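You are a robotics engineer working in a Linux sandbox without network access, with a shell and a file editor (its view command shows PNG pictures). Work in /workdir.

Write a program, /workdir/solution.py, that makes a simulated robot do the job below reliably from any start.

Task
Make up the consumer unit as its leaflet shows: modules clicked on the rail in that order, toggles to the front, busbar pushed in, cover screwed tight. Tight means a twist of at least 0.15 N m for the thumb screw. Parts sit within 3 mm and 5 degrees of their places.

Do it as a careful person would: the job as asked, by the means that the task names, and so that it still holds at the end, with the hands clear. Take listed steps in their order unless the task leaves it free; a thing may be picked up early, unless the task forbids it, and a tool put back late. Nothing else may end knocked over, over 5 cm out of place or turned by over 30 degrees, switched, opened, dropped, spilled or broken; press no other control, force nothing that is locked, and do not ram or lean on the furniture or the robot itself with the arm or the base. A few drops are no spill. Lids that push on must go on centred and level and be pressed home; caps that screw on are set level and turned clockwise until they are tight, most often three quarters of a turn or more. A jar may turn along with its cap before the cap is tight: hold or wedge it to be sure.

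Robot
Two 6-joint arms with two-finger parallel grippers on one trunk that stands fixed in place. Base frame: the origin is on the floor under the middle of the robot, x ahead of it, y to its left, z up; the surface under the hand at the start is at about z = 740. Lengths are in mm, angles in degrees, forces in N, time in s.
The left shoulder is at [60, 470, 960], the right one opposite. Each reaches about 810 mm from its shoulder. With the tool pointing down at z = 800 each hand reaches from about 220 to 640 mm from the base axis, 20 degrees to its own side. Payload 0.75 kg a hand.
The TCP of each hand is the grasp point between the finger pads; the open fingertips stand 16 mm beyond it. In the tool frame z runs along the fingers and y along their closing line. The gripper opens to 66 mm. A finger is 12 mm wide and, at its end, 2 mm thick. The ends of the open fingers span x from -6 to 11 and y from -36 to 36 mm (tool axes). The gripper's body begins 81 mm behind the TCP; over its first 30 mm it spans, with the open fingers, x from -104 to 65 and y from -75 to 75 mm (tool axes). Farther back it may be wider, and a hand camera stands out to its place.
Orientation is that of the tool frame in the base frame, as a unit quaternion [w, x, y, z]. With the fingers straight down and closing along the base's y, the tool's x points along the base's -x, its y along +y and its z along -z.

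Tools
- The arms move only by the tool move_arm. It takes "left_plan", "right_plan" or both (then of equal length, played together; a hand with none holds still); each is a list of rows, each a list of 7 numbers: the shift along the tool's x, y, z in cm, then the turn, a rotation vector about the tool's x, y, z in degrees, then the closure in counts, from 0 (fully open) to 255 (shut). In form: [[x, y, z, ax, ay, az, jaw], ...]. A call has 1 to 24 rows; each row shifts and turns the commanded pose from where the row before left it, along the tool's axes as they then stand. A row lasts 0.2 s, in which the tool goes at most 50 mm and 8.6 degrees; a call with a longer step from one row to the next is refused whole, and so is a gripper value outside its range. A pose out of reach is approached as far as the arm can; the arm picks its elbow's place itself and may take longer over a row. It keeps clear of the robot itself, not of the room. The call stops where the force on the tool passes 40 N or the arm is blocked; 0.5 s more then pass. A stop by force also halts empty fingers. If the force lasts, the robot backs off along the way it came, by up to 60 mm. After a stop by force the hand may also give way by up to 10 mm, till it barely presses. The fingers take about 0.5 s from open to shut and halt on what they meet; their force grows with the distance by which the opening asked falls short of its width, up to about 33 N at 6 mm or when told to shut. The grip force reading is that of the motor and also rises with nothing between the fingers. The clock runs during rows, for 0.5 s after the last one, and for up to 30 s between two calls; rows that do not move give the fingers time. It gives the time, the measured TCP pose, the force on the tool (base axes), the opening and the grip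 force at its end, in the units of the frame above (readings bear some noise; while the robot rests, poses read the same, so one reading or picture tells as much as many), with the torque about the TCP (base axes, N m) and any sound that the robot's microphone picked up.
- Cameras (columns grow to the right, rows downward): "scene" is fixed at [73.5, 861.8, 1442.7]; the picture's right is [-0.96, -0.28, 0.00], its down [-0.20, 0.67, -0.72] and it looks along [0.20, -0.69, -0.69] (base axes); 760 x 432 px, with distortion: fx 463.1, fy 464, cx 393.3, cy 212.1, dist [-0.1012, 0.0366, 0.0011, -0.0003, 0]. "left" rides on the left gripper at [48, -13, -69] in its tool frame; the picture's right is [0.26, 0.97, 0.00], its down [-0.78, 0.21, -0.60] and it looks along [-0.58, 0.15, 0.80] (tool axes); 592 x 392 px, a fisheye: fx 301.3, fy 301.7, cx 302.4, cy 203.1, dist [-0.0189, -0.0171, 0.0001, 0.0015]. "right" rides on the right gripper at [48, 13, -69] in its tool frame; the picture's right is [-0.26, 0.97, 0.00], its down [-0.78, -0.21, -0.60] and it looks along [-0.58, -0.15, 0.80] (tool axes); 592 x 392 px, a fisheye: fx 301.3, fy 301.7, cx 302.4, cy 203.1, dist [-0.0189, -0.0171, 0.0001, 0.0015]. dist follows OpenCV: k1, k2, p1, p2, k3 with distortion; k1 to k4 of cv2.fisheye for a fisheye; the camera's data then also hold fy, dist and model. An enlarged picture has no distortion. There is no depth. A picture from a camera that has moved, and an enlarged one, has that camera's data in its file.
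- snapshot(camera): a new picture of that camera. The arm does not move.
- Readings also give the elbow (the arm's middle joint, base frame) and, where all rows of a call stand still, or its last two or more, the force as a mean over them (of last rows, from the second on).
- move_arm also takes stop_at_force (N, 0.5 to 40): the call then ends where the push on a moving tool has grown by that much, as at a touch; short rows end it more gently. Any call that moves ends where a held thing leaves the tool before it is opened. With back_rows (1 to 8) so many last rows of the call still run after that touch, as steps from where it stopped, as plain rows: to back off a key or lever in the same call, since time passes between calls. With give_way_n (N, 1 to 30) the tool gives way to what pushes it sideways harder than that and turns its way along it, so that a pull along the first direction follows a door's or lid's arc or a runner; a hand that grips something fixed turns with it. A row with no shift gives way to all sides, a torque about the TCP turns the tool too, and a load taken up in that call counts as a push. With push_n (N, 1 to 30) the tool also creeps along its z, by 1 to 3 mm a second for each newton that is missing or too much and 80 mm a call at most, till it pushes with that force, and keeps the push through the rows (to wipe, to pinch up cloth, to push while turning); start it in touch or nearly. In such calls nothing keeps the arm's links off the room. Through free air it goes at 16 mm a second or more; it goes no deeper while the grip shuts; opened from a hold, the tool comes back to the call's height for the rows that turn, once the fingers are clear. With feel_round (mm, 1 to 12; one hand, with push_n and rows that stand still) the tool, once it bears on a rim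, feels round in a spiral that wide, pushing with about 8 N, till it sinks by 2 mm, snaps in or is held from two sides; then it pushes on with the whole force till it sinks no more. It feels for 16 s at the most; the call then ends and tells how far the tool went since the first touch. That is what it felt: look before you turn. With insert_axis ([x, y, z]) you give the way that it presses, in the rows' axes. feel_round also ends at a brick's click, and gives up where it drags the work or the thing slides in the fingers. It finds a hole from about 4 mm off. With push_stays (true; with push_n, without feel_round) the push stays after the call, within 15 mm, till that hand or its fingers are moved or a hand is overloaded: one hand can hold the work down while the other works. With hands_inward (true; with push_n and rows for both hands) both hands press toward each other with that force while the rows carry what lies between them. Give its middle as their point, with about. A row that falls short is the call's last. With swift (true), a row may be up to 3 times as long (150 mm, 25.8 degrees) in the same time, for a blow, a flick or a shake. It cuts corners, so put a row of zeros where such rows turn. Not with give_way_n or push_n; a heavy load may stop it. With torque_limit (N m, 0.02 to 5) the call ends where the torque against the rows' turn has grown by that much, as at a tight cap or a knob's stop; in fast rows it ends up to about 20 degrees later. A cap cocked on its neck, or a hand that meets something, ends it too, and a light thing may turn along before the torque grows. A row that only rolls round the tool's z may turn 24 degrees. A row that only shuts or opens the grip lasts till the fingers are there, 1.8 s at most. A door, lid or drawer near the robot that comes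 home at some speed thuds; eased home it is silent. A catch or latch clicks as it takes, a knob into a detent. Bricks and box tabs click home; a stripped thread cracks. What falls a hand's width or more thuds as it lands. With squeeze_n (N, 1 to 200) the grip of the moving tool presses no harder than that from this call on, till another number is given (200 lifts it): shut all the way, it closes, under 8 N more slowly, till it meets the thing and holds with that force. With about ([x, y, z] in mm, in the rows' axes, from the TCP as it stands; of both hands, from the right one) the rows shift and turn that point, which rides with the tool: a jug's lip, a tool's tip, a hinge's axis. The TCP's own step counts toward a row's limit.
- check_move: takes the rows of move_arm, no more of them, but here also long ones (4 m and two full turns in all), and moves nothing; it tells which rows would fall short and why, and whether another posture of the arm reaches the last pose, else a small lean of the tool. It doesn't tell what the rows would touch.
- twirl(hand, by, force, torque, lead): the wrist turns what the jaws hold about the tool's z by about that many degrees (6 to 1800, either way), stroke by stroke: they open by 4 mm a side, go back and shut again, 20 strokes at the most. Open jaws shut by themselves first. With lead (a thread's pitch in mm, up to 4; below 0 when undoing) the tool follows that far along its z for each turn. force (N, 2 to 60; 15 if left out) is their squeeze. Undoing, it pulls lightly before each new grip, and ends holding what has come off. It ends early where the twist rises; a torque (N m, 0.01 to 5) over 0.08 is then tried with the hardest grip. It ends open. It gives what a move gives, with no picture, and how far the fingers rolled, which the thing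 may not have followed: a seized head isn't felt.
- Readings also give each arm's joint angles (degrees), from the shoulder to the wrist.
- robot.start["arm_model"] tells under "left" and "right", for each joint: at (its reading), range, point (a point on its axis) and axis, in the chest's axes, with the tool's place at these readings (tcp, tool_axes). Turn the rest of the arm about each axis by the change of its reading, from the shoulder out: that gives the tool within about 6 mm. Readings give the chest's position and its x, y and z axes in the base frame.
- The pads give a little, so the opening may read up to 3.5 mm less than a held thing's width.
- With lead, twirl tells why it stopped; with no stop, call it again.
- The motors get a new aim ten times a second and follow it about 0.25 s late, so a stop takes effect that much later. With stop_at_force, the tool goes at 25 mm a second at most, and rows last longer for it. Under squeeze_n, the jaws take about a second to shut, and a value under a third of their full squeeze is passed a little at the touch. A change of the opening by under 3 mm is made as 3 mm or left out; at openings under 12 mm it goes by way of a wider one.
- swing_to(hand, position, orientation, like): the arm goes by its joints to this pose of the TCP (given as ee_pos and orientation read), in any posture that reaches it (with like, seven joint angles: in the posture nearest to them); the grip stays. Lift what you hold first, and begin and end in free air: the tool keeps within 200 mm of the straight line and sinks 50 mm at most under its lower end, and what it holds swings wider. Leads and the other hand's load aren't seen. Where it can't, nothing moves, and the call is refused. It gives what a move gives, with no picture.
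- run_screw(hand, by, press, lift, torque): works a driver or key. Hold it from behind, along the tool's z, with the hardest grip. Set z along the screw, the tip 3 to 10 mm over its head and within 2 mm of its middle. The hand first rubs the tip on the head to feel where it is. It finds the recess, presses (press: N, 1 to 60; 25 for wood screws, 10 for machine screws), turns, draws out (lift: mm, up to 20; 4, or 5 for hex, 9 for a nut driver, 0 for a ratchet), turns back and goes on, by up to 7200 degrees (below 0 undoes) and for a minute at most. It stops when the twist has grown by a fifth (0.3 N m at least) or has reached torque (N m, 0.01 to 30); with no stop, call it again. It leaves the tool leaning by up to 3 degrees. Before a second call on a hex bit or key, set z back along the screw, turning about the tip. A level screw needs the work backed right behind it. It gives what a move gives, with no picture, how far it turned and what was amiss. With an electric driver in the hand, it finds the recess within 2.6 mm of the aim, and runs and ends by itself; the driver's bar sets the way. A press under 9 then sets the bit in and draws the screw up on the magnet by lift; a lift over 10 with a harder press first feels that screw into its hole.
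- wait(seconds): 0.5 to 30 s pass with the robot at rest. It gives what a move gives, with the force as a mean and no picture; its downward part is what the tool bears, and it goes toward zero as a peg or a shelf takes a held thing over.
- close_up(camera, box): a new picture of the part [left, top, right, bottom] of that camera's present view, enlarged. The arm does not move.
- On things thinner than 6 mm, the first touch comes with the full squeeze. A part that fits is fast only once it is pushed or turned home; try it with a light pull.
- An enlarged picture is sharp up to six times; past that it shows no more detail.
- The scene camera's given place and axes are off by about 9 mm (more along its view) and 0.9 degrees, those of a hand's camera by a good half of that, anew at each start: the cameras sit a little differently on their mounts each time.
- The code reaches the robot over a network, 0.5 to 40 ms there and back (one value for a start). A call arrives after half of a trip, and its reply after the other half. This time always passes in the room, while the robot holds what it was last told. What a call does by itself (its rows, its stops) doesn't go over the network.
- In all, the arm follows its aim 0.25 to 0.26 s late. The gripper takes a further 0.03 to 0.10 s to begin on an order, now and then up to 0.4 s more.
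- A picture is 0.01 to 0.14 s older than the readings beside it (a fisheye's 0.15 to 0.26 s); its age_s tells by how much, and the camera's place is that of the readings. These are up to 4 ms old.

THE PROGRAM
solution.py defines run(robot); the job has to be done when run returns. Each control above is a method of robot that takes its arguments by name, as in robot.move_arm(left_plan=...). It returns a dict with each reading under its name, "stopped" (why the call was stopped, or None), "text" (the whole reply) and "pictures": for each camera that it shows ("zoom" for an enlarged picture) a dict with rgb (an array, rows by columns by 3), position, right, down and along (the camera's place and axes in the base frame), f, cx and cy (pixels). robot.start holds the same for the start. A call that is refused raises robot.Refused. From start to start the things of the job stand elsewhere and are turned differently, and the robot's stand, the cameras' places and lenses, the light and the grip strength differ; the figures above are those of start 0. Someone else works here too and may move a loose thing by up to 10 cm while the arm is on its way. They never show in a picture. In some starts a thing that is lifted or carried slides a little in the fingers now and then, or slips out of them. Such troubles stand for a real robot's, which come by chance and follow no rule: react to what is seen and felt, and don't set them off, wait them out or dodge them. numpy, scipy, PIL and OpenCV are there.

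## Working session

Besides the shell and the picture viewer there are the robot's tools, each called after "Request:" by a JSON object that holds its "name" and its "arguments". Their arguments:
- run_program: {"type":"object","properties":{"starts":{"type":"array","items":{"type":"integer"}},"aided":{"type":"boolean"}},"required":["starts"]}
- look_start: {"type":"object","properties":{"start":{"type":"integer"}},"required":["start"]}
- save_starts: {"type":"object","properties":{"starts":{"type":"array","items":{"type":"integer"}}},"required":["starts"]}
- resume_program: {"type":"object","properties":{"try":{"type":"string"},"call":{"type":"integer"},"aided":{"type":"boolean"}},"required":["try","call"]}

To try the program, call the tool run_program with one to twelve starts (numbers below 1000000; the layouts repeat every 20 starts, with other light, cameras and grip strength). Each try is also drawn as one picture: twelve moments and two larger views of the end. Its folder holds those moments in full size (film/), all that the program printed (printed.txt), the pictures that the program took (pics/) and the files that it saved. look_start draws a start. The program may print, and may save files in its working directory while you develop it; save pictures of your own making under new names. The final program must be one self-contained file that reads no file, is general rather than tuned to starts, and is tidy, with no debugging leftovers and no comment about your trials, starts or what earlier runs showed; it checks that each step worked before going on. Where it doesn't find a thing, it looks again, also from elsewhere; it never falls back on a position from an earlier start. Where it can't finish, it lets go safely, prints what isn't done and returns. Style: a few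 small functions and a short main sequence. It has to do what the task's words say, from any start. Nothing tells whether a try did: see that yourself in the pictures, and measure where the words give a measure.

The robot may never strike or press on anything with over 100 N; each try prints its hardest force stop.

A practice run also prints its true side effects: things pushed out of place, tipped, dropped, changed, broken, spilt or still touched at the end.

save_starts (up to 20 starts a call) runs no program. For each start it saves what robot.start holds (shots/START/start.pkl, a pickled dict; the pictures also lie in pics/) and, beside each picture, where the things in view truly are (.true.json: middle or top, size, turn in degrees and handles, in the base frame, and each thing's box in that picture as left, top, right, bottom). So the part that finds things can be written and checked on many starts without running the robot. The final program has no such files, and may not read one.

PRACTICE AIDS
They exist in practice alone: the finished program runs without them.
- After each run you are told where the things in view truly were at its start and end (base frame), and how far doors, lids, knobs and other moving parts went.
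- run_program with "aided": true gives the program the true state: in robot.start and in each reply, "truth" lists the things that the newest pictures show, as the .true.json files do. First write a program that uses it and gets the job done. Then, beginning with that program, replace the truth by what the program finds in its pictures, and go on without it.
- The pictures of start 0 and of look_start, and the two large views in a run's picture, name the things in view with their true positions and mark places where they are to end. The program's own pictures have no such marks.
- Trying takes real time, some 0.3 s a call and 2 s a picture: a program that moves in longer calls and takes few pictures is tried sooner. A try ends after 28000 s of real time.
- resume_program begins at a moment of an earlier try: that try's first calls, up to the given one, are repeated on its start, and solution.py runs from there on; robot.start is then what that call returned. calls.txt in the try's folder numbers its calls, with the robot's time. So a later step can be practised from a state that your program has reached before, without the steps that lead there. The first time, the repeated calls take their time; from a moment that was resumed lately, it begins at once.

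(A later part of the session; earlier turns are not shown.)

```bash
cd /workdir; ls; wc -l src/*.py
```

```text
build.py
dev
old
pics
runs
shots
solution.py
src
start0
stub.py
tmp
  258 src/arm.py
  179 src/bench.py
   63 src/calib.py
   71 src/dbg.py
  180 src/detect.py
   26 src/exp.py
   76 src/geo.py
  400 src/job.py
  183 src/parts.py
  104 src/plan.py
  175 src/vis.py
 1715 total
```

```bash
cd /workdir; cat src/geo.py src/vis.py src/parts.py
```

```text
from collections import defaultdict, namedtuple
from functools import lru_cache
from itertools import islice, product

import cv2
import numpy as np
from numpy.linalg import norm
from scipy.optimize import least_squares
from scipy.spatial.transform import Rotation


# ---------------------------------------------------------------- rigid motions

def turn(x=0.0, y=0.0, z=0.0):
    """The 4x4 pose of a rotation vector in degrees."""
    T = np.eye(4)
    T[:3, :3] = cv2.Rodrigues(np.radians([x, y, z]).astype(float))[0]
    return T


def shift(x=0.0, y=0.0, z=0.0):
    T = np.eye(4)
    T[:3, 3] = x, y, z
    return T


def inv(T):
    out = np.eye(4)
    out[:3, :3] = T[:3, :3].T
    out[:3, 3] = -T[:3, :3].T @ T[:3, 3]
    return out


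def apply(T, points):
    """The points as moved by a pose, or by each of a stack of poses."""
    moved = np.asarray(points, float) @ np.swapaxes(T[..., :3, :3], -1, -2)
    return moved + (T[:3, 3] if T.ndim == 2 else T[..., None, :3, 3])


def rotvec(T):
    return np.degrees(Rotation.from_matrix(T[:3, :3]).as_rotvec())


def gap(A, B):
    """Shift (mm) and turn (degrees) that lead from pose A to pose B, in the outer axes."""
    return np.r_[B[:3, 3] - A[:3, 3], rotvec(B @ inv(A))]


def nudge(T, step):
    """The pose that lies at the given gap from T."""
    out = turn(*step[3:]) @ T
    out[:3, 3] = T[:3, 3] + step[:3]
    return out


def yaw_of(T):
    return np.degrees(np.arctan2(T[1, 0], T[0, 0]))


def box_corners(low, high):
    return np.array(list(product(*zip(low, high))), float)


def unit_vector(v):
    return v / np.linalg.norm(v, axis=-1, keepdims=True)


def swing(a, b):
    """The shortest turn that takes one unit vector to another."""
    axis = np.cross(a, b)
    return turn(*np.degrees(axis / (norm(axis) + 1e-12) * np.arctan2(norm(axis), np.dot(a, b))))


def down(place, yaw, tilt=0.0, roll=0.0):
    """The tool pointing down, its camera looking toward yaw; tilt swings the fingers that way."""
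    return shift(*place) @ turn(z=yaw) @ turn(y=180 - tilt) @ turn(x=roll)
from geo import *


# ---------------------------------------------------------------- pictures and edge fits

class View:
    """An enlarged picture, its camera's pose, and the (shape, pose) pairs that may hide things."""

    def __init__(self, pic, pose, blockers=()):
        self.rgb = np.asarray(pic['rgb'])
        self.img = cv2.GaussianBlur(np.log(self.rgb.astype(np.float32) + 25), (0, 0), 0.8)
        self.f, self.centre = pic['f'], np.array([pic['cx'], pic['cy']])
        self.pose, self.blockers = pose, list(blockers)

    def project(self, P):
        P = (P - self.pose[:3, 3]) @ self.pose[:3, :3]
        return P[..., :2] / np.maximum(P[..., 2:], 1e-3) * self.f + self.centre

    def inside(self, uv):
        return ((uv > 3) & (uv < np.array(self.rgb.shape[1::-1]) - 4)).all(-1)

    def sample(self, uv):
        return cv2.remap(self.img, uv.astype(np.float32), None, cv2.INTER_LINEAR, borderMode=cv2.BORDER_REPLICATE)

    def shows(self, P, others=()):
        """Which of the points are in the picture and not hidden."""
        ok = self.inside(self.project(P))
        for shape, T in [*self.blockers, *others]:
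            back = inv(T)
            ok[ok] = ~shape.hides(apply(back, P[ok]), apply(back, self.pose[:3, 3]), 0.6)
        return ok


class Shape:
    """Edge samples and solid boxes of a thing. Loops run anticlockwise as seen; their tone tells
    whether the inside is darker (-1), brighter (+1), either (0), or by which colour it differs.
    Samples on a round face carry its normal and count only where they lie on the outline."""

    def __init__(self):
        self.P, self.D, self.N, self.tone = np.zeros((4, 0, 3))
        self.boxes = np.zeros((0, 2, 3))

    def add(self, P, D, tone, normal=0.0):
        self.P = np.r_[self.P, P]
        self.D = np.r_[self.D, np.broadcast_to(D, P.shape)]
        self.N = np.r_[self.N, np.broadcast_to(normal, P.shape)]
        self.tone = np.r_[self.tone, np.broadcast_to(tone if np.ndim(tone) else np.array([0.5, 0.5, 1]) * tone, P.shape)]

    def path(self, points, tone=0, step=2.5, normal=0.0):
        points = np.array(points, float)
            n = max(1, int(norm(b - a) / step))
            self.add(a + np.outer((np.arange(n) + 1) / (n + 1), b - a), unit_vector(b - a), tone, normal)

    def rect(self, x0, x1, y0, y1, z, tone=0, step=2.5):
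        self.path([(x0, y0, z), (x1, y0, z), (x1, y1, z), (x0, y1, z), (x0, y0, z)], tone, step)

    def ring(self, x, y, z, r, tone=0, n=12):
        a = np.arange(n) * 2 * np.pi / n
        self.add(np.c_[x + r * np.cos(a), y + r * np.sin(a), z + 0 * a], np.c_[-np.sin(a), np.cos(a), 0 * a], tone)

    def solid(self, x0, x1, y0, y1, z0, z1):
        self.boxes = np.r_[self.boxes, [np.sort([[x0, y0, z0], [x1, y1, z1]], axis=0)]]

    def block(self, x0, x1, y0, y1, z0, z1, tone=0, step=2.5):
        """A solid box with its top and upright edges."""
        self.solid(x0, x1, y0, y1, z0, z1)
        self.rect(*sorted([x0, x1]), *sorted([y0, y1]), z1, tone, step)
        for x in x0, x1:
            for y in y0, y1:
                self.path([(x, y, z0), (x, y, z1)], 0, step)

    def cylinder(self, r, z0, z1, step=1.5):
        for a in np.radians(np.arange(0, 360, 15)):
            x, y = r * np.cos(a), r * np.sin(a)
            self.path([(x, y, z0), (x, y, z1)], 0, step, np.array([x, y, 0]) / r)
            if x > 0.01 and y > 0.01:
                self.solid(-0.95 * x, 0.95 * x, -0.95 * y, 0.95 * y, z0, z1)

    def join(self, other, offset):
        """Takes in another shape that has been fixed to this one at an offset."""
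        self.add(other.P + offset, other.D, other.tone, other.N)
        self.boxes = np.r_[self.boxes, other.boxes + offset]
        buried = ((self.P[:, None] > self.boxes[:, 0] + 0.2) & (self.P[:, None] < self.boxes[:, 1] - 0.2)).all(2).any(1)
        self.P, self.D, self.N, self.tone = (a[~buried] for a in (self.P, self.D, self.N, self.tone))

    def hides(self, P, eye, grow):
        """Which points lie behind one of the boxes, as seen from the eye."""
        ray = (eye - P)[:, None] + 1e-9
        a, b = (self.boxes[:, 0] - grow - P[:, None]) / ray, (self.boxes[:, 1] + grow - P[:, None]) / ray
        near, far = np.minimum(a, b).max(2), np.maximum(a, b).min(2)
        return ((near < far) & (far > 0) & (near < 1)).any(1)

    def seen_from(self, eye):
        """Which samples face the eye."""
        on_outline = np.abs((self.N * unit_vector(eye - self.P)).sum(1)) < 0.14
        return on_outline & ~self.hides(self.P, eye, -0.15)


def edge_marks(view, shape, T, others, reach):
    """For each visible sample: its place on the shape, the edge's normal in the picture, and the
    places along that normal and the strengths of the three best edges within reach pixels."""
    ok = shape.seen_from(apply(inv(T), view.pose[:3, 3]))
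    ok[ok] = view.shows(apply(T, shape.P[ok]), others)
    uv = view.project(apply(T, shape.P))
    along = view.project(apply(T, shape.P + 0.5 * shape.D)) - uv
    length = norm(along, axis=1)
    ok &= length > 0.25 * np.median(length)
    if not ok.any():
        return np.zeros((0, 3)), np.zeros((0, 2)), np.zeros((0, 3)), np.zeros((0, 3))
    uv, along, tone = uv[ok], along[ok] / length[ok, None], shape.tone[ok, None]
    normal = np.c_[along[:, 1], -along[:, 0]]
    steps = np.arange(-reach - 2, reach + 3)
    line = uv[:, None] + steps[:, None] * normal[:, None]
    profile = sum(view.sample(line + s * along[:, None]) for s in (-2, 0, 2)) / 3
    slope = profile[:, 2:] - profile[:, :-2]
    size = norm(slope, axis=2)
    left, mid, right = size[:, :-2], size[:, 1:-1], size[:, 2:]
    strength = ((mid >= left) & (mid > right)) * mid ** 2 / (mid ** 2 + 0.06 ** 2) * (0.7 + np.minimum(mid, 0.3))
    strength = strength * np.where((slope[:, 1:-1] * tone).sum(2) < 0, 1 - np.abs(tone).max(2), 1)
    place = steps[2:-2] + 0.5 * (left - right) / np.minimum(left - 2 * mid + right, -1e-6)
    best = np.argsort(-strength / (1 + (steps[2:-2] / (2 * reach)) ** 2), axis=1)[:, :3]
    place = np.take_along_axis(place, best, 1) + (uv * normal).sum(1, keepdims=True)
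    return shape.P[ok], normal, place, np.take_along_axis(strength, best, 1)


def edge_rows(view, T, marks, sigma):
    """Soft matches of samples to their edges: miss in pixels, weight, and pixels per gap of T."""
    P, normal, place, strength = marks
    P = apply(T, P)
    now = (view.project(P) * normal).sum(1)
    miss = place - now[:, None]
    w = strength * np.exp(-0.5 * np.minimum((miss / sigma) ** 2, 60))
    total = w.sum(1)
    slope = np.stack([(view.project(P + 0.05 * e) * normal).sum(1) - now for e in np.eye(3)], 1) / 0.05
    return np.c_[(w * miss).sum(1) / (total + 1e-12), total / (total + 0.25),
                 slope, np.radians(np.cross(P - T[:3, 3], slope))]


def leeway(T, spread, frame=None):
    """The gaps of T that go with a spread in mm and degrees along and about a frame's axes, as columns."""
    frame = shift(*T[:3, 3]) if frame is None else frame
    A = np.kron(np.eye(2), frame[:3, :3])
    A[:3, 3:] = np.radians(np.cross(frame[:3, :3].T, T[:3, 3] - frame[:3, 3])).T
    return A * spread


def fit(sights, T, loose, reaches=(10, 5, 3), others=(), anchor=None):
    """Refines a pose T on the edges in (view, shape) pairs. It is drawn toward the anchor, the
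    less the more leeway it has. Gives the pose and the share of edges found."""
    anchor = T if anchor is None else anchor
    stiff = np.linalg.inv(loose @ loose.T)

    def rows(sigma):
        return np.vstack([edge_rows(view, T, m, sigma) for (view, _), m in zip(sights, marks)])

    for reach in reaches:
        marks = [edge_marks(view, shape, T, others, reach) for view, shape in sights]
        if sum(len(m[0]) for m in marks) < 15:
            return T, 0.0
        for sigma in np.geomspace(0.6 * reach, max(0.7, 0.2 * reach), 4):
            r = rows(sigma)
            weighed = r[:, 2:].T * r[:, 1] / (1.5 * sigma) ** 2 * min(1, 400 / reach / len(r))
            T = nudge(T, np.linalg.solve(weighed @ r[:, 2:] + stiff, weighed @ r[:, 0] + stiff @ gap(T, anchor)))
    return T, rows(0.9)[:, 1].mean() / 0.8 - 0.004 * gap(T, anchor) @ stiff @ gap(T, anchor)


def best_fit(sights, T, spread, frame=None, tries=12, others=()):
    """The best of several fits that start round T; a clearly good one ends the search."""
    loose, best = leeway(T, spread, frame), (T, 0.0)
    for i, step in enumerate(np.random.default_rng(0).normal(size=(tries, 6)) @ loose.T):
        best = max(best, fit(sights, nudge(T, 0.8 * step * (i > 0)), loose, (20, 10, 5, 3), others, T), key=lambda r: r[1])
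        if best[1] > 0.88:
            break
    return best
from vis import *


# ---------------------------------------------------------------- the kit's parts
# Each has its origin under its middle, x along the rail to the right, y to the back, z up.

RAIL_Y, RAIL_TOP, WALL_TOP, RIB_TOP, POST_TOP = 15.0, 20.0, 21.8, 30.0, 60.0
POST_X, POST_Y = 85.0, -72.0
FOOT, SHOULDER, NOSE_TOP, NOSE = 5.5, 43.6, 63.3, 22.4
PITCH, SEAT_Z, TABLE, BOARD_HEIGHT = 18.0, 14.0, 740.0, 9.0
COVER_TOP, HANDLE_X, HANDLE_Y, HANDLE_TOP = 41.3, 117.2, 3.0, 57.4


def unit_shape():
    s = Shape()
    s.rect(-125, 125, -95, 95, WALL_TOP, 0.7, 5)
    s.rect(-121.3, 121.3, -91.3, 91.3, WALL_TOP, -0.7, 5)
    s.solid(-125, 125, -95, 95, 0, 4)
    s.solid(-105, 105, RAIL_Y - 17.3, RAIL_Y + 17.3, RAIL_TOP - 2, RAIL_TOP)
    for a in -1, 1:
        s.solid(a * 125, a * 121.3, -95, 95, 0, WALL_TOP)
        s.solid(-125, 125, a * 95, a * 91.3, 0, WALL_TOP)
        s.solid(a * POST_X - 5, a * POST_X + 5, POST_Y - 5, POST_Y + 5, 0, POST_TOP)
        s.ring(a * POST_X, POST_Y, POST_TOP, 6.9, 0.7)
        s.ring(a * POST_X, POST_Y, POST_TOP, 2.6, -1)
        s.block(a * 100.1, a * 103.9, RAIL_Y - 22.3, RAIL_Y + 22.3, RAIL_TOP, 32.9)
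        s.path([(-100, RAIL_Y + a * 17.3, RAIL_TOP), (100, RAIL_Y + a * 17.3, RAIL_TOP)], 0, 4)
        s.solid(a * 15, a * 95, 71, 81, 0, 20)
    for x in range(-90, 91, 20):
        s.rect(x - 6, x + 6, RAIL_Y - 2.5, RAIL_Y + 2.5, RAIL_TOP, -1, 2)
    for x in -35, 50:
        s.block(x - 3.5, x + 3.5, -75.8, -27.4, 4, RIB_TOP, 0.5, 4)
    return s


@lru_cache
def module_shape(poles, plain=False):
    s, w = Shape(), poles * PITCH / 2 - 0.3
    s.block(-w, w, -41, 41, FOOT, SHOULDER)
    s.block(-w, w, -NOSE, NOSE, SHOULDER, NOSE_TOP)
    for a in -1, 1:
        s.solid(-w, w, a * 18.2, a * 41, 0, FOOT)
        s.path([(-w, a * 41, 0), (w, a * 41, 0)])
        for x in -w, w:
            s.path([(x, a * 41, FOOT), (x, a * 41, 0), (x, a * 18.2, 0), (x, a * 18.2, FOOT), (x, 0, FOOT)])
    if not plain:
        for x, y in product(PITCH * (np.arange(poles) - (poles - 1) / 2), (-32.2, 32.2)):
            s.ring(x, y, SHOULDER + 0.1, 4.1, -1)
        s.rect(1 - w, w - 1, -20.4, 8.4, NOSE_TOP, -1, 2)
        s.block(2.4 - w, w - 2.4, -15.2, -7.6, NOSE_TOP, 72, 0, 2)
    return s


def busbar_shape():
    s = Shape()
    s.block(-64.6, 64.6, -6.6, 6.6, 0, 14, 0, 2)
    s.rect(-64.6, 64.6, -6.6, 6.6, 0, 0, 4)
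    for x in PITCH * np.arange(-3, 4):
        s.path([(x + 2, 7, 7.3), (x + 2, 16.7, 7.3), (x - 2, 16.7, 7.3), (x - 2, 7, 7.3)], (1, -1, 0), 1.2)
    return s


def cover_shape():
    s = Shape()
    s.rect(-125, 125, -95, 95, COVER_TOP, 0.5, 5)
    s.rect(-125, 125, -95, 95, 0, 0, 8)
    s.rect(-100.7, 100.7, -9.2, 39.1, COVER_TOP, 0, 5)
    s.rect(-54.7, 54.7, -66.7, -53.3, COVER_TOP, -1, 3)
    s.solid(-125, 125, -95, -9.2, 0, COVER_TOP)
    s.solid(-125, 125, 39.1, 95, 0, COVER_TOP)
    for a in -1, 1:
        s.solid(a * 100.7, a * 125, -95, 95, 0, COVER_TOP)
        s.ring(a * POST_X, POST_Y, COVER_TOP, 3.75, -1)
        s.block(a * (HANDLE_X - 5), a * (HANDLE_X + 5), HANDLE_Y - 21, HANDLE_Y + 21, COVER_TOP, HANDLE_TOP, -0.5)
    return s


@lru_cache
def screw_shape():
    s = Shape()
    for r, z0, z1 in (2, 0, 12), (6.5, 12, 16), (11.45, 16, 27):
        s.cylinder(r, z0, z1)
    for r, z in (6.5, 12), (11.35, 16), (11.35, 26.9), (10.4, 28):
        s.ring(0, 0, z, r, 0, int(3 * r))
    return s


def finger_shape(width):
    """Both fingers in the tool's frame."""
    s = Shape()
    for a in -1, 1:
        def at(x, y, z):
            return x, a * (width / 2 + y), z
        s.path([at(16.2, 4.7, -30), at(7.35, 0, 16.4)], 0, 2.3)
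        s.path([at(7.35, 0, 16.4), at(-2.35, -0.15, 16.1)], 0, 0.9)
        s.path([at(-2.35, -0.15, 16.1), at(-18.85, 4.33, -30)], 0, 2.3)
        s.path([at(7.35, 1.5, 16.4), at(16.5, 21.9, -30)], 0, 2.3)
        s.path([at(1.1, 1.7, -1.5), at(6.6, 4.7, -30)], 0, 2.8)
    return s


def finger_blocker(width):
    s = Shape()
    for a in -1, 1:
        for up in range(6, 79, 6):
            s.solid(-3 - 0.36 * up, 8 + 0.2 * up, a * width / 2, a * (width / 2 + 2 + 0.45 * up), 16.5 - up, 22.5 - up)
    return s


def hand_points(width):
    """Points on the hull of the fingers, camera, gripper body and wrist, in the tool's frame."""
    up = np.array([0, 5, 12, 25, 40, 60])
    fingers = [np.c_[x, a * (width / 2 + y), 16.4 - up]
               for a in (-1, 1) for x in (-2.5 - 0.36 * up, 7.5 + 0.2 * up) for y in (0 * up, 2 + 0.45 * up)]
    body = list(product(np.linspace(-104, 65, 7), np.linspace(-75, 75, 6), [-81]))
    return np.vstack([*fingers, body, box_corners((30, -30, -55), (65, 30, -80)),
                      box_corners((-104, -75, -111), (65, 75, -130)), box_corners((-50, -50, -180), (50, 50, -240))])


def board_shape():
    """The kit's board, with its top at z = 0, its two racks and its block for the screws."""
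    s = Shape()
    s.rect(-420, 420, -150, 150, 0, 0, 8)
    s.solid(-420, 420, -150, 150, -BOARD_HEIGHT, 0)
    s.solid(163, 412, 40, 110, 0, 14)
    s.solid(163, 367, -95, -25, 0, 14)
    s.block(60, 143, 100, 130, 0, 14)
    return s


Grasp = namedtuple('Grasp', 'pose span opening cost final')


def grasps(tip, along, lean, span, opening, cost=0.0, final=False):
    """The two grasps, one for each side of the camera, that have the fingertips at tip and the
    fingers' flats along a bearing, with the hand leaning that way."""
    return [Grasp(shift(*tip) @ turn(z=along) @ turn(y=lean) @ down((0, 0, 0), yaw) @ shift(-2.5, 0, -16.4),
                  span, opening, cost, final) for yaw in (180, 0)]


class Thing:
    """A part with the ways to grip it, its last known pose, and the poses in which it is found: its
    rests on the board and, besides these, its stands. Its twins are the motions that change nothing."""

    def __init__(self, name, shape, grasps=(), rests=(np.eye(4),), stands=(), twins=(np.eye(4),)):
        self.name, self.shape, self.grasps, self.pose, self.lost = name, shape, grasps, None, True
        self.rests, self.stands, self.twins = rests, stands, np.array(twins)
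        self.corners = box_corners(shape.P.min(0), shape.P.max(0))
        self.middle = self.corners.mean(0)


def module(name):
    poles = 2 if name in ('red', 'black') else 1
    w, ways = poles * PITCH / 2 - 0.3, []
    ways += grasps((3.5, 0, 49), 0, 0, 2 * NOSE, 62, 0, True)[:1] + grasps((0, 0, 48), 0, 0, 2 * NOSE, 62)[1:]
    for lean, z, cost in (22, 49, 1), (42, 50.5, 1.5), (55, 51, 2), (68, 52, 2), (90, 57.5, 5), (112, 59.5, 8):
        for side in -1, 1:
            x = side * (max(w - 12, -2) if lean > 80 else -2)
            ways += grasps((x, 0, z), 0, side * lean, 2 * NOSE, 62, cost)
    for lean in 0, -22, 22, -45, 45:
        ways += grasps((0, 0, 40), 90, lean, 2 * w, 2 * w + 15, 3 + abs(lean) / 20)
    rests = [np.eye(4), shift(z=w) @ turn(y=90), shift(z=w) @ turn(y=-90)]
    return Thing(name, module_shape(poles, name == 'blank'), ways, rests)


def busbar():
    ways = [g for lean, x, opening in product((0, -20, 20, -38, 38), (-9, 9), (42, 25))
            for g in grasps((x, 0, 6), 0, lean, 13.5, opening, abs(lean) / 5 + 3 * (opening < 40), abs(lean) < 30)]
    return Thing('busbar', busbar_shape(), ways)


def cover():
    ways = [grasps((side * HANDLE_X, HANDLE_Y, COVER_TOP + 2.5), side * 90, 0, 10, 30, 0, True) for side in (-1, 1)]
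    return Thing('cover', cover_shape(), sum(ways, []))


def screw():
    ways = [g for lean, x, z in [(0, 0, 18), (15, -1, 18), (30, -1.5, 18.5), (45, -2, 19.5), (60, -3, 20.5), (90, -4, 22),
                                 (120, -3, 23.5), (135, -2, 24.5), (150, -1.5, 25), (180, 0, 25)]
            for g in grasps((x, 0, z), 0, lean, 22.6, 36, min(lean, 90) / 15, lean < 65)]
    ways += [g._replace(pose=turn(z=90) @ shift(z=22) @ turn(x=90) @ g.pose) for g in grasps((0, 0, 7), 0, 0, 13.5, 26, 9)]
    rests = [shift(z=11.5) @ turn(y=-90), shift(z=28) @ turn(y=180)]
    return Thing('screw', screw_shape(), ways, rests, [shift(z=2)], [turn(z=a) for a in range(0, 360, 15)])
```

```bash
cd /workdir; cat src/arm.py src/calib.py
```

```text
from parts import *


# ---------------------------------------------------------------- the arms

class Trouble(Exception):
    """A step that did not work."""


class Chain:
    """The six turning joints of an arm, from the robot's arm model."""
    JOINTS = [0, 1, 3, 4, 5, 6]
    LOW, HIGH = np.array([[-120, -60, 22, -120, 8, -171], [120, 66, 170, 120, 122, 171]])
    CRANK = 11.24           # degrees by which the upper arm is cranked at the elbow

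    def __init__(self, start, hand):
        model = start['arm_model'][hand]
        chest = shift(*start['chest position'])
        chest[:3, :3] = np.transpose(start['chest axes'])
        self.home = np.array(model['at'])[self.JOINTS]
        self.points = apply(chest, np.array(model['point'])[self.JOINTS])
        self.axes = unit_vector(np.array(model['axis'])[self.JOINTS] @ chest[:3, :3].T)
        tool = shift(*model['tcp'])
        tool[:3, :3] = Rotation.from_matrix(np.transpose(model['tool_axes'])).as_matrix()
        self.tool = chest @ tool

    def forward(self, q):
        """The tool's pose, and its gap per degree of each joint."""
        T, points, axes = np.eye(4), [], []
        for point, axis, angle in zip(self.points, self.axes, q - self.home):
            points.append(apply(T, point))
            axes.append(T[:3, :3] @ axis)
            step = turn(*(axis * angle))
            step[:3, 3] = point - step[:3, :3] @ point
            T = T @ step
        T = T @ self.tool
        return T, np.c_[np.radians(np.cross(axes, T[:3, 3] - np.array(points))), axes].T

    def solve(self, T, q):
        """Joint angles near q that put the tool at T, or None."""
        q, scale = np.array(q, float), np.array([1, 1, 1, 3, 3, 3])
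        for _ in range(25):
            at, J = self.forward(q)
            miss, J = gap(at, T) * scale, J * scale[:, None]
            if norm(miss) < 0.01:
                return q
            step = np.linalg.solve(J.T @ J + 1e-3 * np.eye(6), J.T @ miss)
            q += step * min(1, 35 / np.abs(step).max())
        return None

    def postures(self, T):
        """The elbow-up joint angles for a stack of tool poses; NaN where there are none in range."""
        shoulder, elbow, wrist = self.points[[1, 2, 4]]
        upper, fore = norm(elbow - shoulder), norm(wrist - elbow)
        w = T[..., :3, 3] - norm(self.tool[:3, 3] - wrist) * T[..., :3, 2] - shoulder
        bearing = np.arctan2(w[..., 1], w[..., 0])
        bend = np.arccos(np.clip(((w ** 2).sum(-1) - upper ** 2 - fore ** 2) / (2 * upper * fore), -1, 1))
        lean = np.arccos(w[..., 2] / norm(w, axis=-1)) - np.arctan2(fore * np.sin(bend), upper + fore * np.cos(bend))
        M = Rotation.from_euler('yz', np.c_[np.ravel(lean + bend), np.ravel(bearing)]).inv().as_matrix()
        M = M.reshape(*bend.shape, 3, 3) @ T[..., :3, :3]
        hand = self.axes[0, 2]
        q = np.degrees(np.stack([hand * bearing, lean, bend, hand * np.arctan2(M[..., 1, 2], M[..., 0, 2]),
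                                 np.arccos(M[..., 2, 2].clip(-1, 1)), hand * np.arctan2(M[..., 2, 1], -M[..., 2, 0])], -1))
        q += [0, -self.CRANK, self.CRANK, 0, 0, 0]
        return np.where(((q > self.LOW) & (q < self.HIGH)).all(-1, keepdims=True), q, np.nan)


class Arm:
    """One arm with its hand and camera. Poses are true ones, as far as calibration tells."""
    PLAY = np.array([0.05, 0.08, 0.1, 0.05, 0.06, 0.05])      # degrees by which a link trails its motor
    STIFFNESS = np.array([2.5, 3.2, 8.8, 1.0, 2.4, 0.2])      # N m per degree

    def __init__(self, robot, hand):
        self.robot, self.hand = robot, hand
        self.chain = Chain(robot.start, hand)
        self.q, self.lead, self.side = self.chain.home.copy(), np.zeros(6), np.zeros(6)
        self.offset, self.flange = np.zeros(6), np.eye(4)
        self.read_mount = inv(self.chain.tool) @ camera_pose(robot.start['pictures'][hand])
        self.mount = self.read_mount
        self.jaw, self.reply, self.sounds = 0, robot.start, ''
        self.load, self.grasp = None, None       # the thing held, and its pose in the tool's frame
        self.opening = 66                        # wide enough to let go of it

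    def reading(self, name):
        return self.reply[f'{self.hand}_{name}']

    @property
    def width(self):
        return self.reading('grip_width')

    @property
    def pose(self):
        return self.pose_at(self.q - self.PLAY * self.side)

    def pose_at(self, q):
        return self.chain.forward(q + self.offset)[0] @ self.flange

    def postures(self, T):
        return self.chain.postures(T @ inv(self.flange)) - self.offset

    def joints_for(self, T, near=None):
        q = self.postures(T) if near is None else near
        q = None if np.isnan(q[0]) else self.chain.solve(T @ inv(self.flange), q + self.offset)
        return None if q is None else q - self.offset

    def call(self, tool, **arguments):
        """Runs one of the robot's tools and notes where the joints have got to."""
        self.reply = getattr(self.robot, tool)(**arguments)
        self.sounds += self.reply.get('heard') or ''
        T, (w, *v) = shift(*self.reading('ee_pos')), self.reading('orientation')
        T[:3, :3] = Rotation.from_quat([*v, w]).as_matrix()
        before, self.q = self.q, self.chain.solve(T, np.array(self.reading('joint angles'))[Chain.JOINTS])
        self.side = np.clip(self.side + (self.q - before) / self.PLAY, -1, 1)
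        self.lead = self.lead - (self.q - before)

    def command(self, joints, **options):
        """Commands a run of joint angles as rows of move_arm."""
        rows, at = [], self.chain.forward(self.q + self.lead)[0]
        for q in joints:
            goal = self.chain.forward(q)[0]
            step = gap(at, goal)
            for left in range(int(max(norm(step[:3]) / 48, norm(step[3:]) / 8.3)) + 1, 0, -1):
                then = nudge(at, gap(at, goal) / left)
                rows.append([*map(float, (inv(at) @ then)[:3, 3] / 10), *map(float, rotvec(inv(at) @ then)), self.jaw])
                at = then
        self.lead = joints[-1] - self.q
        for first in range(0, len(rows), 24):
            self.call('move_arm', **{self.hand + '_plan': rows[first:first + 24]}, **options)
            if self.reply['stopped']:
                self.lead = np.zeros(6)
                raise Trouble(f'the {self.hand} arm was stopped: {self.reply["stopped"]}')

    def band(self, q):
        """The least and the most by which a command can lead a joint that friction still holds."""
        reach = norm(self.chain.forward(q)[0][:2, 3] - self.chain.points[0, :2])
        friction = np.array([0.06, 0.25 + 0.0017 * reach, 0.22, 0.06, 0.06, 0.06])
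        sag = np.array([0, 0.6 - 0.003 * reach, 0, 0, 0, 0])
        return sag - friction, sag + friction

    def strain(self, q, force):
        """The degrees by which each command has to lead for the tool to press with the force."""
        return np.asarray(force) @ self.chain.forward(q)[1][:3] / np.radians(1000) / self.STIFFNESS

    def bearing_lead(self, force):
        (low, high), strain = self.band(self.q), self.strain(self.q, force)
        return strain + low + (high - low) * np.clip(0.5 + 5 * strain, 0, 1)

    def press(self, force=(0, 0, 0)):
        """Bears on what the tool touches from where it stands; with no force, lets up."""
        self.command([self.q + self.bearing_lead(force)] * 2)

    def follow(self, joints, rest=1, **options):
        """Takes the links through a run of joint angles, leading each joint by its friction."""
        at, aim, way, commands, before = self.q - self.PLAY * self.side, self.q + self.lead, np.zeros(6), [], self.q
        for q in list(joints) + [joints[-1]] * rest:
            low, high = self.band(q) + q + np.outer([-1, 1], self.PLAY)
            step = np.sign(q - at) * (np.abs(q - at) > 0.04)
            aim = np.select([step > 0, step < 0], [high, low], np.clip(aim, low, high))
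            at, way = np.where(step, q, at), np.where(step, step, way)
            commands.append(aim)
        self.command(commands, **options)
        if not options: print(self.hand, self.load.name if self.load else '-', *np.r_[before, joints[max(0, len(joints) - 5)], joints[-1], commands[-1], self.q, self.side].round(3), file=open('kin.log', 'a'))  # dev
        low, high = self.band(self.q)
        moved = (way != 0) & (np.abs(self.q - before) > 0.04)
        self.lead = np.clip(self.lead + 0.55 * moved * (np.where(way > 0, high, low) - self.lead), low, high)

    def bear(self, depth, *poses, force=2):
        """Creeps down, by about that depth at most, till the tool bears on something with that force, and slides
        through the poses meanwhile. With a force below 0, creeps up and pulls. Gives the height gained."""
        axis, before = -np.sign(force) * self.chain.forward(self.q)[0][2, :3], self.pose[2, 3]
        joints = self.route(poses, 1.2, 0) or [self.q - self.PLAY * self.side]
        rest = max(3, int((depth + 5) / (0.6 * abs(force))) - len(joints))
        self.follow(joints, rest, push_n=abs(force), insert_axis=axis.tolist())
        self.lead = self.bearing_lead((0, 0, -force))
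        return self.pose[2, 3] - before

    def raised(self, T, floor):
        """T, lifted if need be so that the hand and its load are above the floor."""
        points = hand_points(66) if self.load is None else np.r_[hand_points(66), apply(self.grasp, self.load.corners)]
        return shift(z=max(0, floor - apply(T, points)[:, 2].min())) @ T

    def route(self, poses, step, floor):
        """Joint angles along straight lines through the poses, eased at both ends of each. All
        but the first and the last line keep above the floor."""
        q, at, joints = self.q, self.pose, []
        for i, T in enumerate(poses):
            if i < len(poses) - 1 and norm(gap(at, T)) < 0.5:
                continue
            goal = self.joints_for(T)
            if goal is None:
                raise Trouble(f'a place is out of the {self.hand} arm\'s reach')
            start, turns = q, np.abs(goal - q).max() * (norm(gap(at, T)[3:]) > 8)
            n = int(max(norm(T[:3, 3] - at[:3, 3]) / step, turns / 6.5)) + 1
            n += min(n - 1, 2)
            pace = np.cumsum(np.minimum(np.minimum(np.arange(1, n + 1), np.arange(n, 0, -1)), 3.0))
            for share in pace / pace[-1]:
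                then = nudge(at, gap(at, T) * share)
                if turns:
                    then[:3, :3] = self.pose_at(start + (goal - start) * share)[:3, :3]
                q = self.joints_for(self.raised(then, floor) if 0 < i < len(poses) - 1 else then, q)
                if q is None:
                    raise Trouble(f'the way is out of the {self.hand} arm\'s reach')
                joints.append(q)
            at = T
        return joints

    def go(self, *poses, step=35, floor=0, **options):
        self.follow(self.route(poses, step, floor), **options)

    def travel(self, T, floor):
        """Goes up, across above the floor, and down to T."""
        self.go(self.raised(self.pose, floor), self.raised(T, floor), T, floor=floor)

    def settle(self, T, within=0.6, tries=4):
        """Corrects the pose till the tool is that near to T."""
        for _ in range(tries):
            if norm(gap(self.pose, T) * [1, 1, 0.5, 1, 1, 0.7]) < within:
                break
            self.go(T)

    def grip(self, width, at_once=True):
        """Sets the opening, now or with the next move; 0 shuts the fingers on what is between them."""
        self.jaw = int(np.interp(width, [0, 21.9, 42.9, 65.9], [255, 170, 90, 0]))
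        if at_once:
            self.command([self.q + self.lead])

    def roll(self, degrees, **options):
        """Turns the last joint alone, clockwise as seen along the fingers. Gives the twist at the end."""
        n = int(abs(degrees) / 24) + 1
        rows = [[0, 0, 0, 0, 0, float(degrees) / n, self.jaw]] * n + [[0, 0, 0, 0, 0, 0, self.jaw]] * 2
        self.lead[5] += degrees * (self.chain.axes[5] @ self.chain.tool[:3, 2])
        self.call('move_arm', **{self.hand + '_plan': rows}, **options)
        if self.reply['stopped']:
            self.lead = np.zeros(6)
        return -self.pose[:3, 2] @ self.reading('ft_torque')

    def picture(self, box):
        reply = self.robot.close_up(camera=self.hand, box=box)
        self.sounds += reply.get('heard') or ''
        pic = reply['pictures']['zoom']
        self.q = self.chain.solve(camera_pose(pic) @ inv(self.read_mount), self.q)
        return View(pic, self.pose @ self.mount, [(finger_blocker(self.width), self.pose)])

    def look(self, points, margin=15):
        """A picture of the part of the camera's view that holds the points."""
        P = apply(inv(self.pose @ self.mount), points)
        r = np.hypot(P[:, :1], P[:, 1:2]) + 1e-6
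        uv = np.clip(P[:, :2] / r * np.arctan2(r, P[:, 2:]) * 300 + [302, 203], [70, 0], [530, 392])
        low, high = uv.min(0) - margin, uv.max(0) + margin
        half = np.maximum(high - low, 0.8 * (high - low).max().clip(220)) / 2
        middle = np.clip((low + high) / 2, half, [592, 392] - half)
        return self.picture([int(v) for v in np.clip([*(middle - half), *(middle + half)], 0, [592, 392] * 2)])


def camera_pose(pic):
    T = shift(*pic['position'])
    T[:3, :3] = Rotation.from_matrix(np.c_[pic['right'], pic['down'], pic['along']]).as_matrix()
    return T
from arm import *


# ---------------------------------------------------------------- calibration

def measure_fingers(arm):
    """Finds where the camera truly sits on the hand, from the fingers' edges."""
    sights = []
    for width in 25, 66:
        arm.grip(width)
        view = arm.picture([150, 90, 450, 390])
        view.pose, view.blockers = arm.read_mount, []
        sights.append((view, finger_shape(arm.width)))
    spread = 7, 5, 8, 0.4, 0.4, 0.4
    T, score = fit(sights, best_fit(sights[:1], np.eye(4), spread, tries=200)[0], np.diag(spread), anchor=np.eye(4))
    arm.mount = inv(T) @ arm.read_mount
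    return score


def outlooks(arm, target, height, rng):
    """Random tool poses, with their joint angles, that see the target from about that height, clear of the fingers."""
    ray = arm.mount[:3, :3] @ unit_vector(np.array([0, -0.33, 1]))
    for far in np.linspace(0, 1, 1500):
        eye = target + rng.uniform(-1, 1, 3) * [110 + 100 * far, 90 + 600 * far, 35 + 50 * far] + [0, 0, height + 50 * far]
        T = down((0, 0, 0), rng.uniform(-110, 110))
        T = swing(T[:3, :3] @ ray, unit_vector(target - eye)) @ T
        T[:3, 3] = eye - apply(T, arm.mount[:3, 3])
        near = norm(T[:3, 3] - 200 * T[:3, 2] - arm.chain.points[1]) < 575
        q = arm.postures(T) if near and T[2, 2] < 0.6 * far - 0.8 and 240 < T[0, 3] < 480 else np.zeros(6)
        if q[2] > 35 and q[4] > 25 and abs(q[3]) < 70 and abs(q[5]) < 110:
            yield T, q


def varied_outlooks(arm, target, rng):
    """Five outlooks with postures as unlike as can be, in an order of short ways."""
    found = list(islice(outlooks(arm, target, 290, rng), 30))
    chosen = found[:1]
    while len(chosen) < min(5, len(found)):
        chosen.append(max(found, key=lambda a: min(norm((a[1] - b[1]) * [1, 1, 1, 1, 1, 0.6]) for b in chosen)))
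    return [T for T, q in sorted(chosen, key=lambda a: a[1][5] * np.sign(-arm.q[5]))]


def overview(arm, target, rng):
    """Goes to a handy outlook and takes a wide picture of the target; gives a list that is empty where there is none."""
    found = list(islice(outlooks(arm, target, 360, rng), 12))
    if found:
        arm.go(min(found, key=lambda a: norm(a[1] - arm.q) + 0.5 * norm((a[0] @ arm.mount)[:2, 3] - target[:2]))[0])
    return [arm.picture([130, 0, 470, 260]) for _ in found[:1]]


def solve_offsets(arm, seen, T, known):
    """Sets the joint offsets so that the sightings (joints, pose in the tool) agree on one level
    pose near T, which may shift unless it is known. Gives that pose and the worst miss."""
    spread = np.r_[1.5, 1, 1, 2.5, 2.5, 4, [0.7] * 3, [0.25] * 3, np.array([50, 50, 8, 10]) * (0.01 if known else 1)]

    def misses(x):
        arm.offset, arm.flange = x[:6], nudge(np.eye(4), x[6:12])
        level = nudge(T, np.r_[x[12:15], 0, 0, x[15]])
        return level, np.array([gap(level, arm.pose_at(q) @ S) for q, S in seen]) / [0.7, 0.7, 0.7, 0.2, 0.2, 0.2]

    x = least_squares(lambda x: np.r_[misses(x)[1].ravel(), x / spread], np.zeros(16)).x
    level, miss = misses(x)
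    return level, np.abs(miss).max()
```

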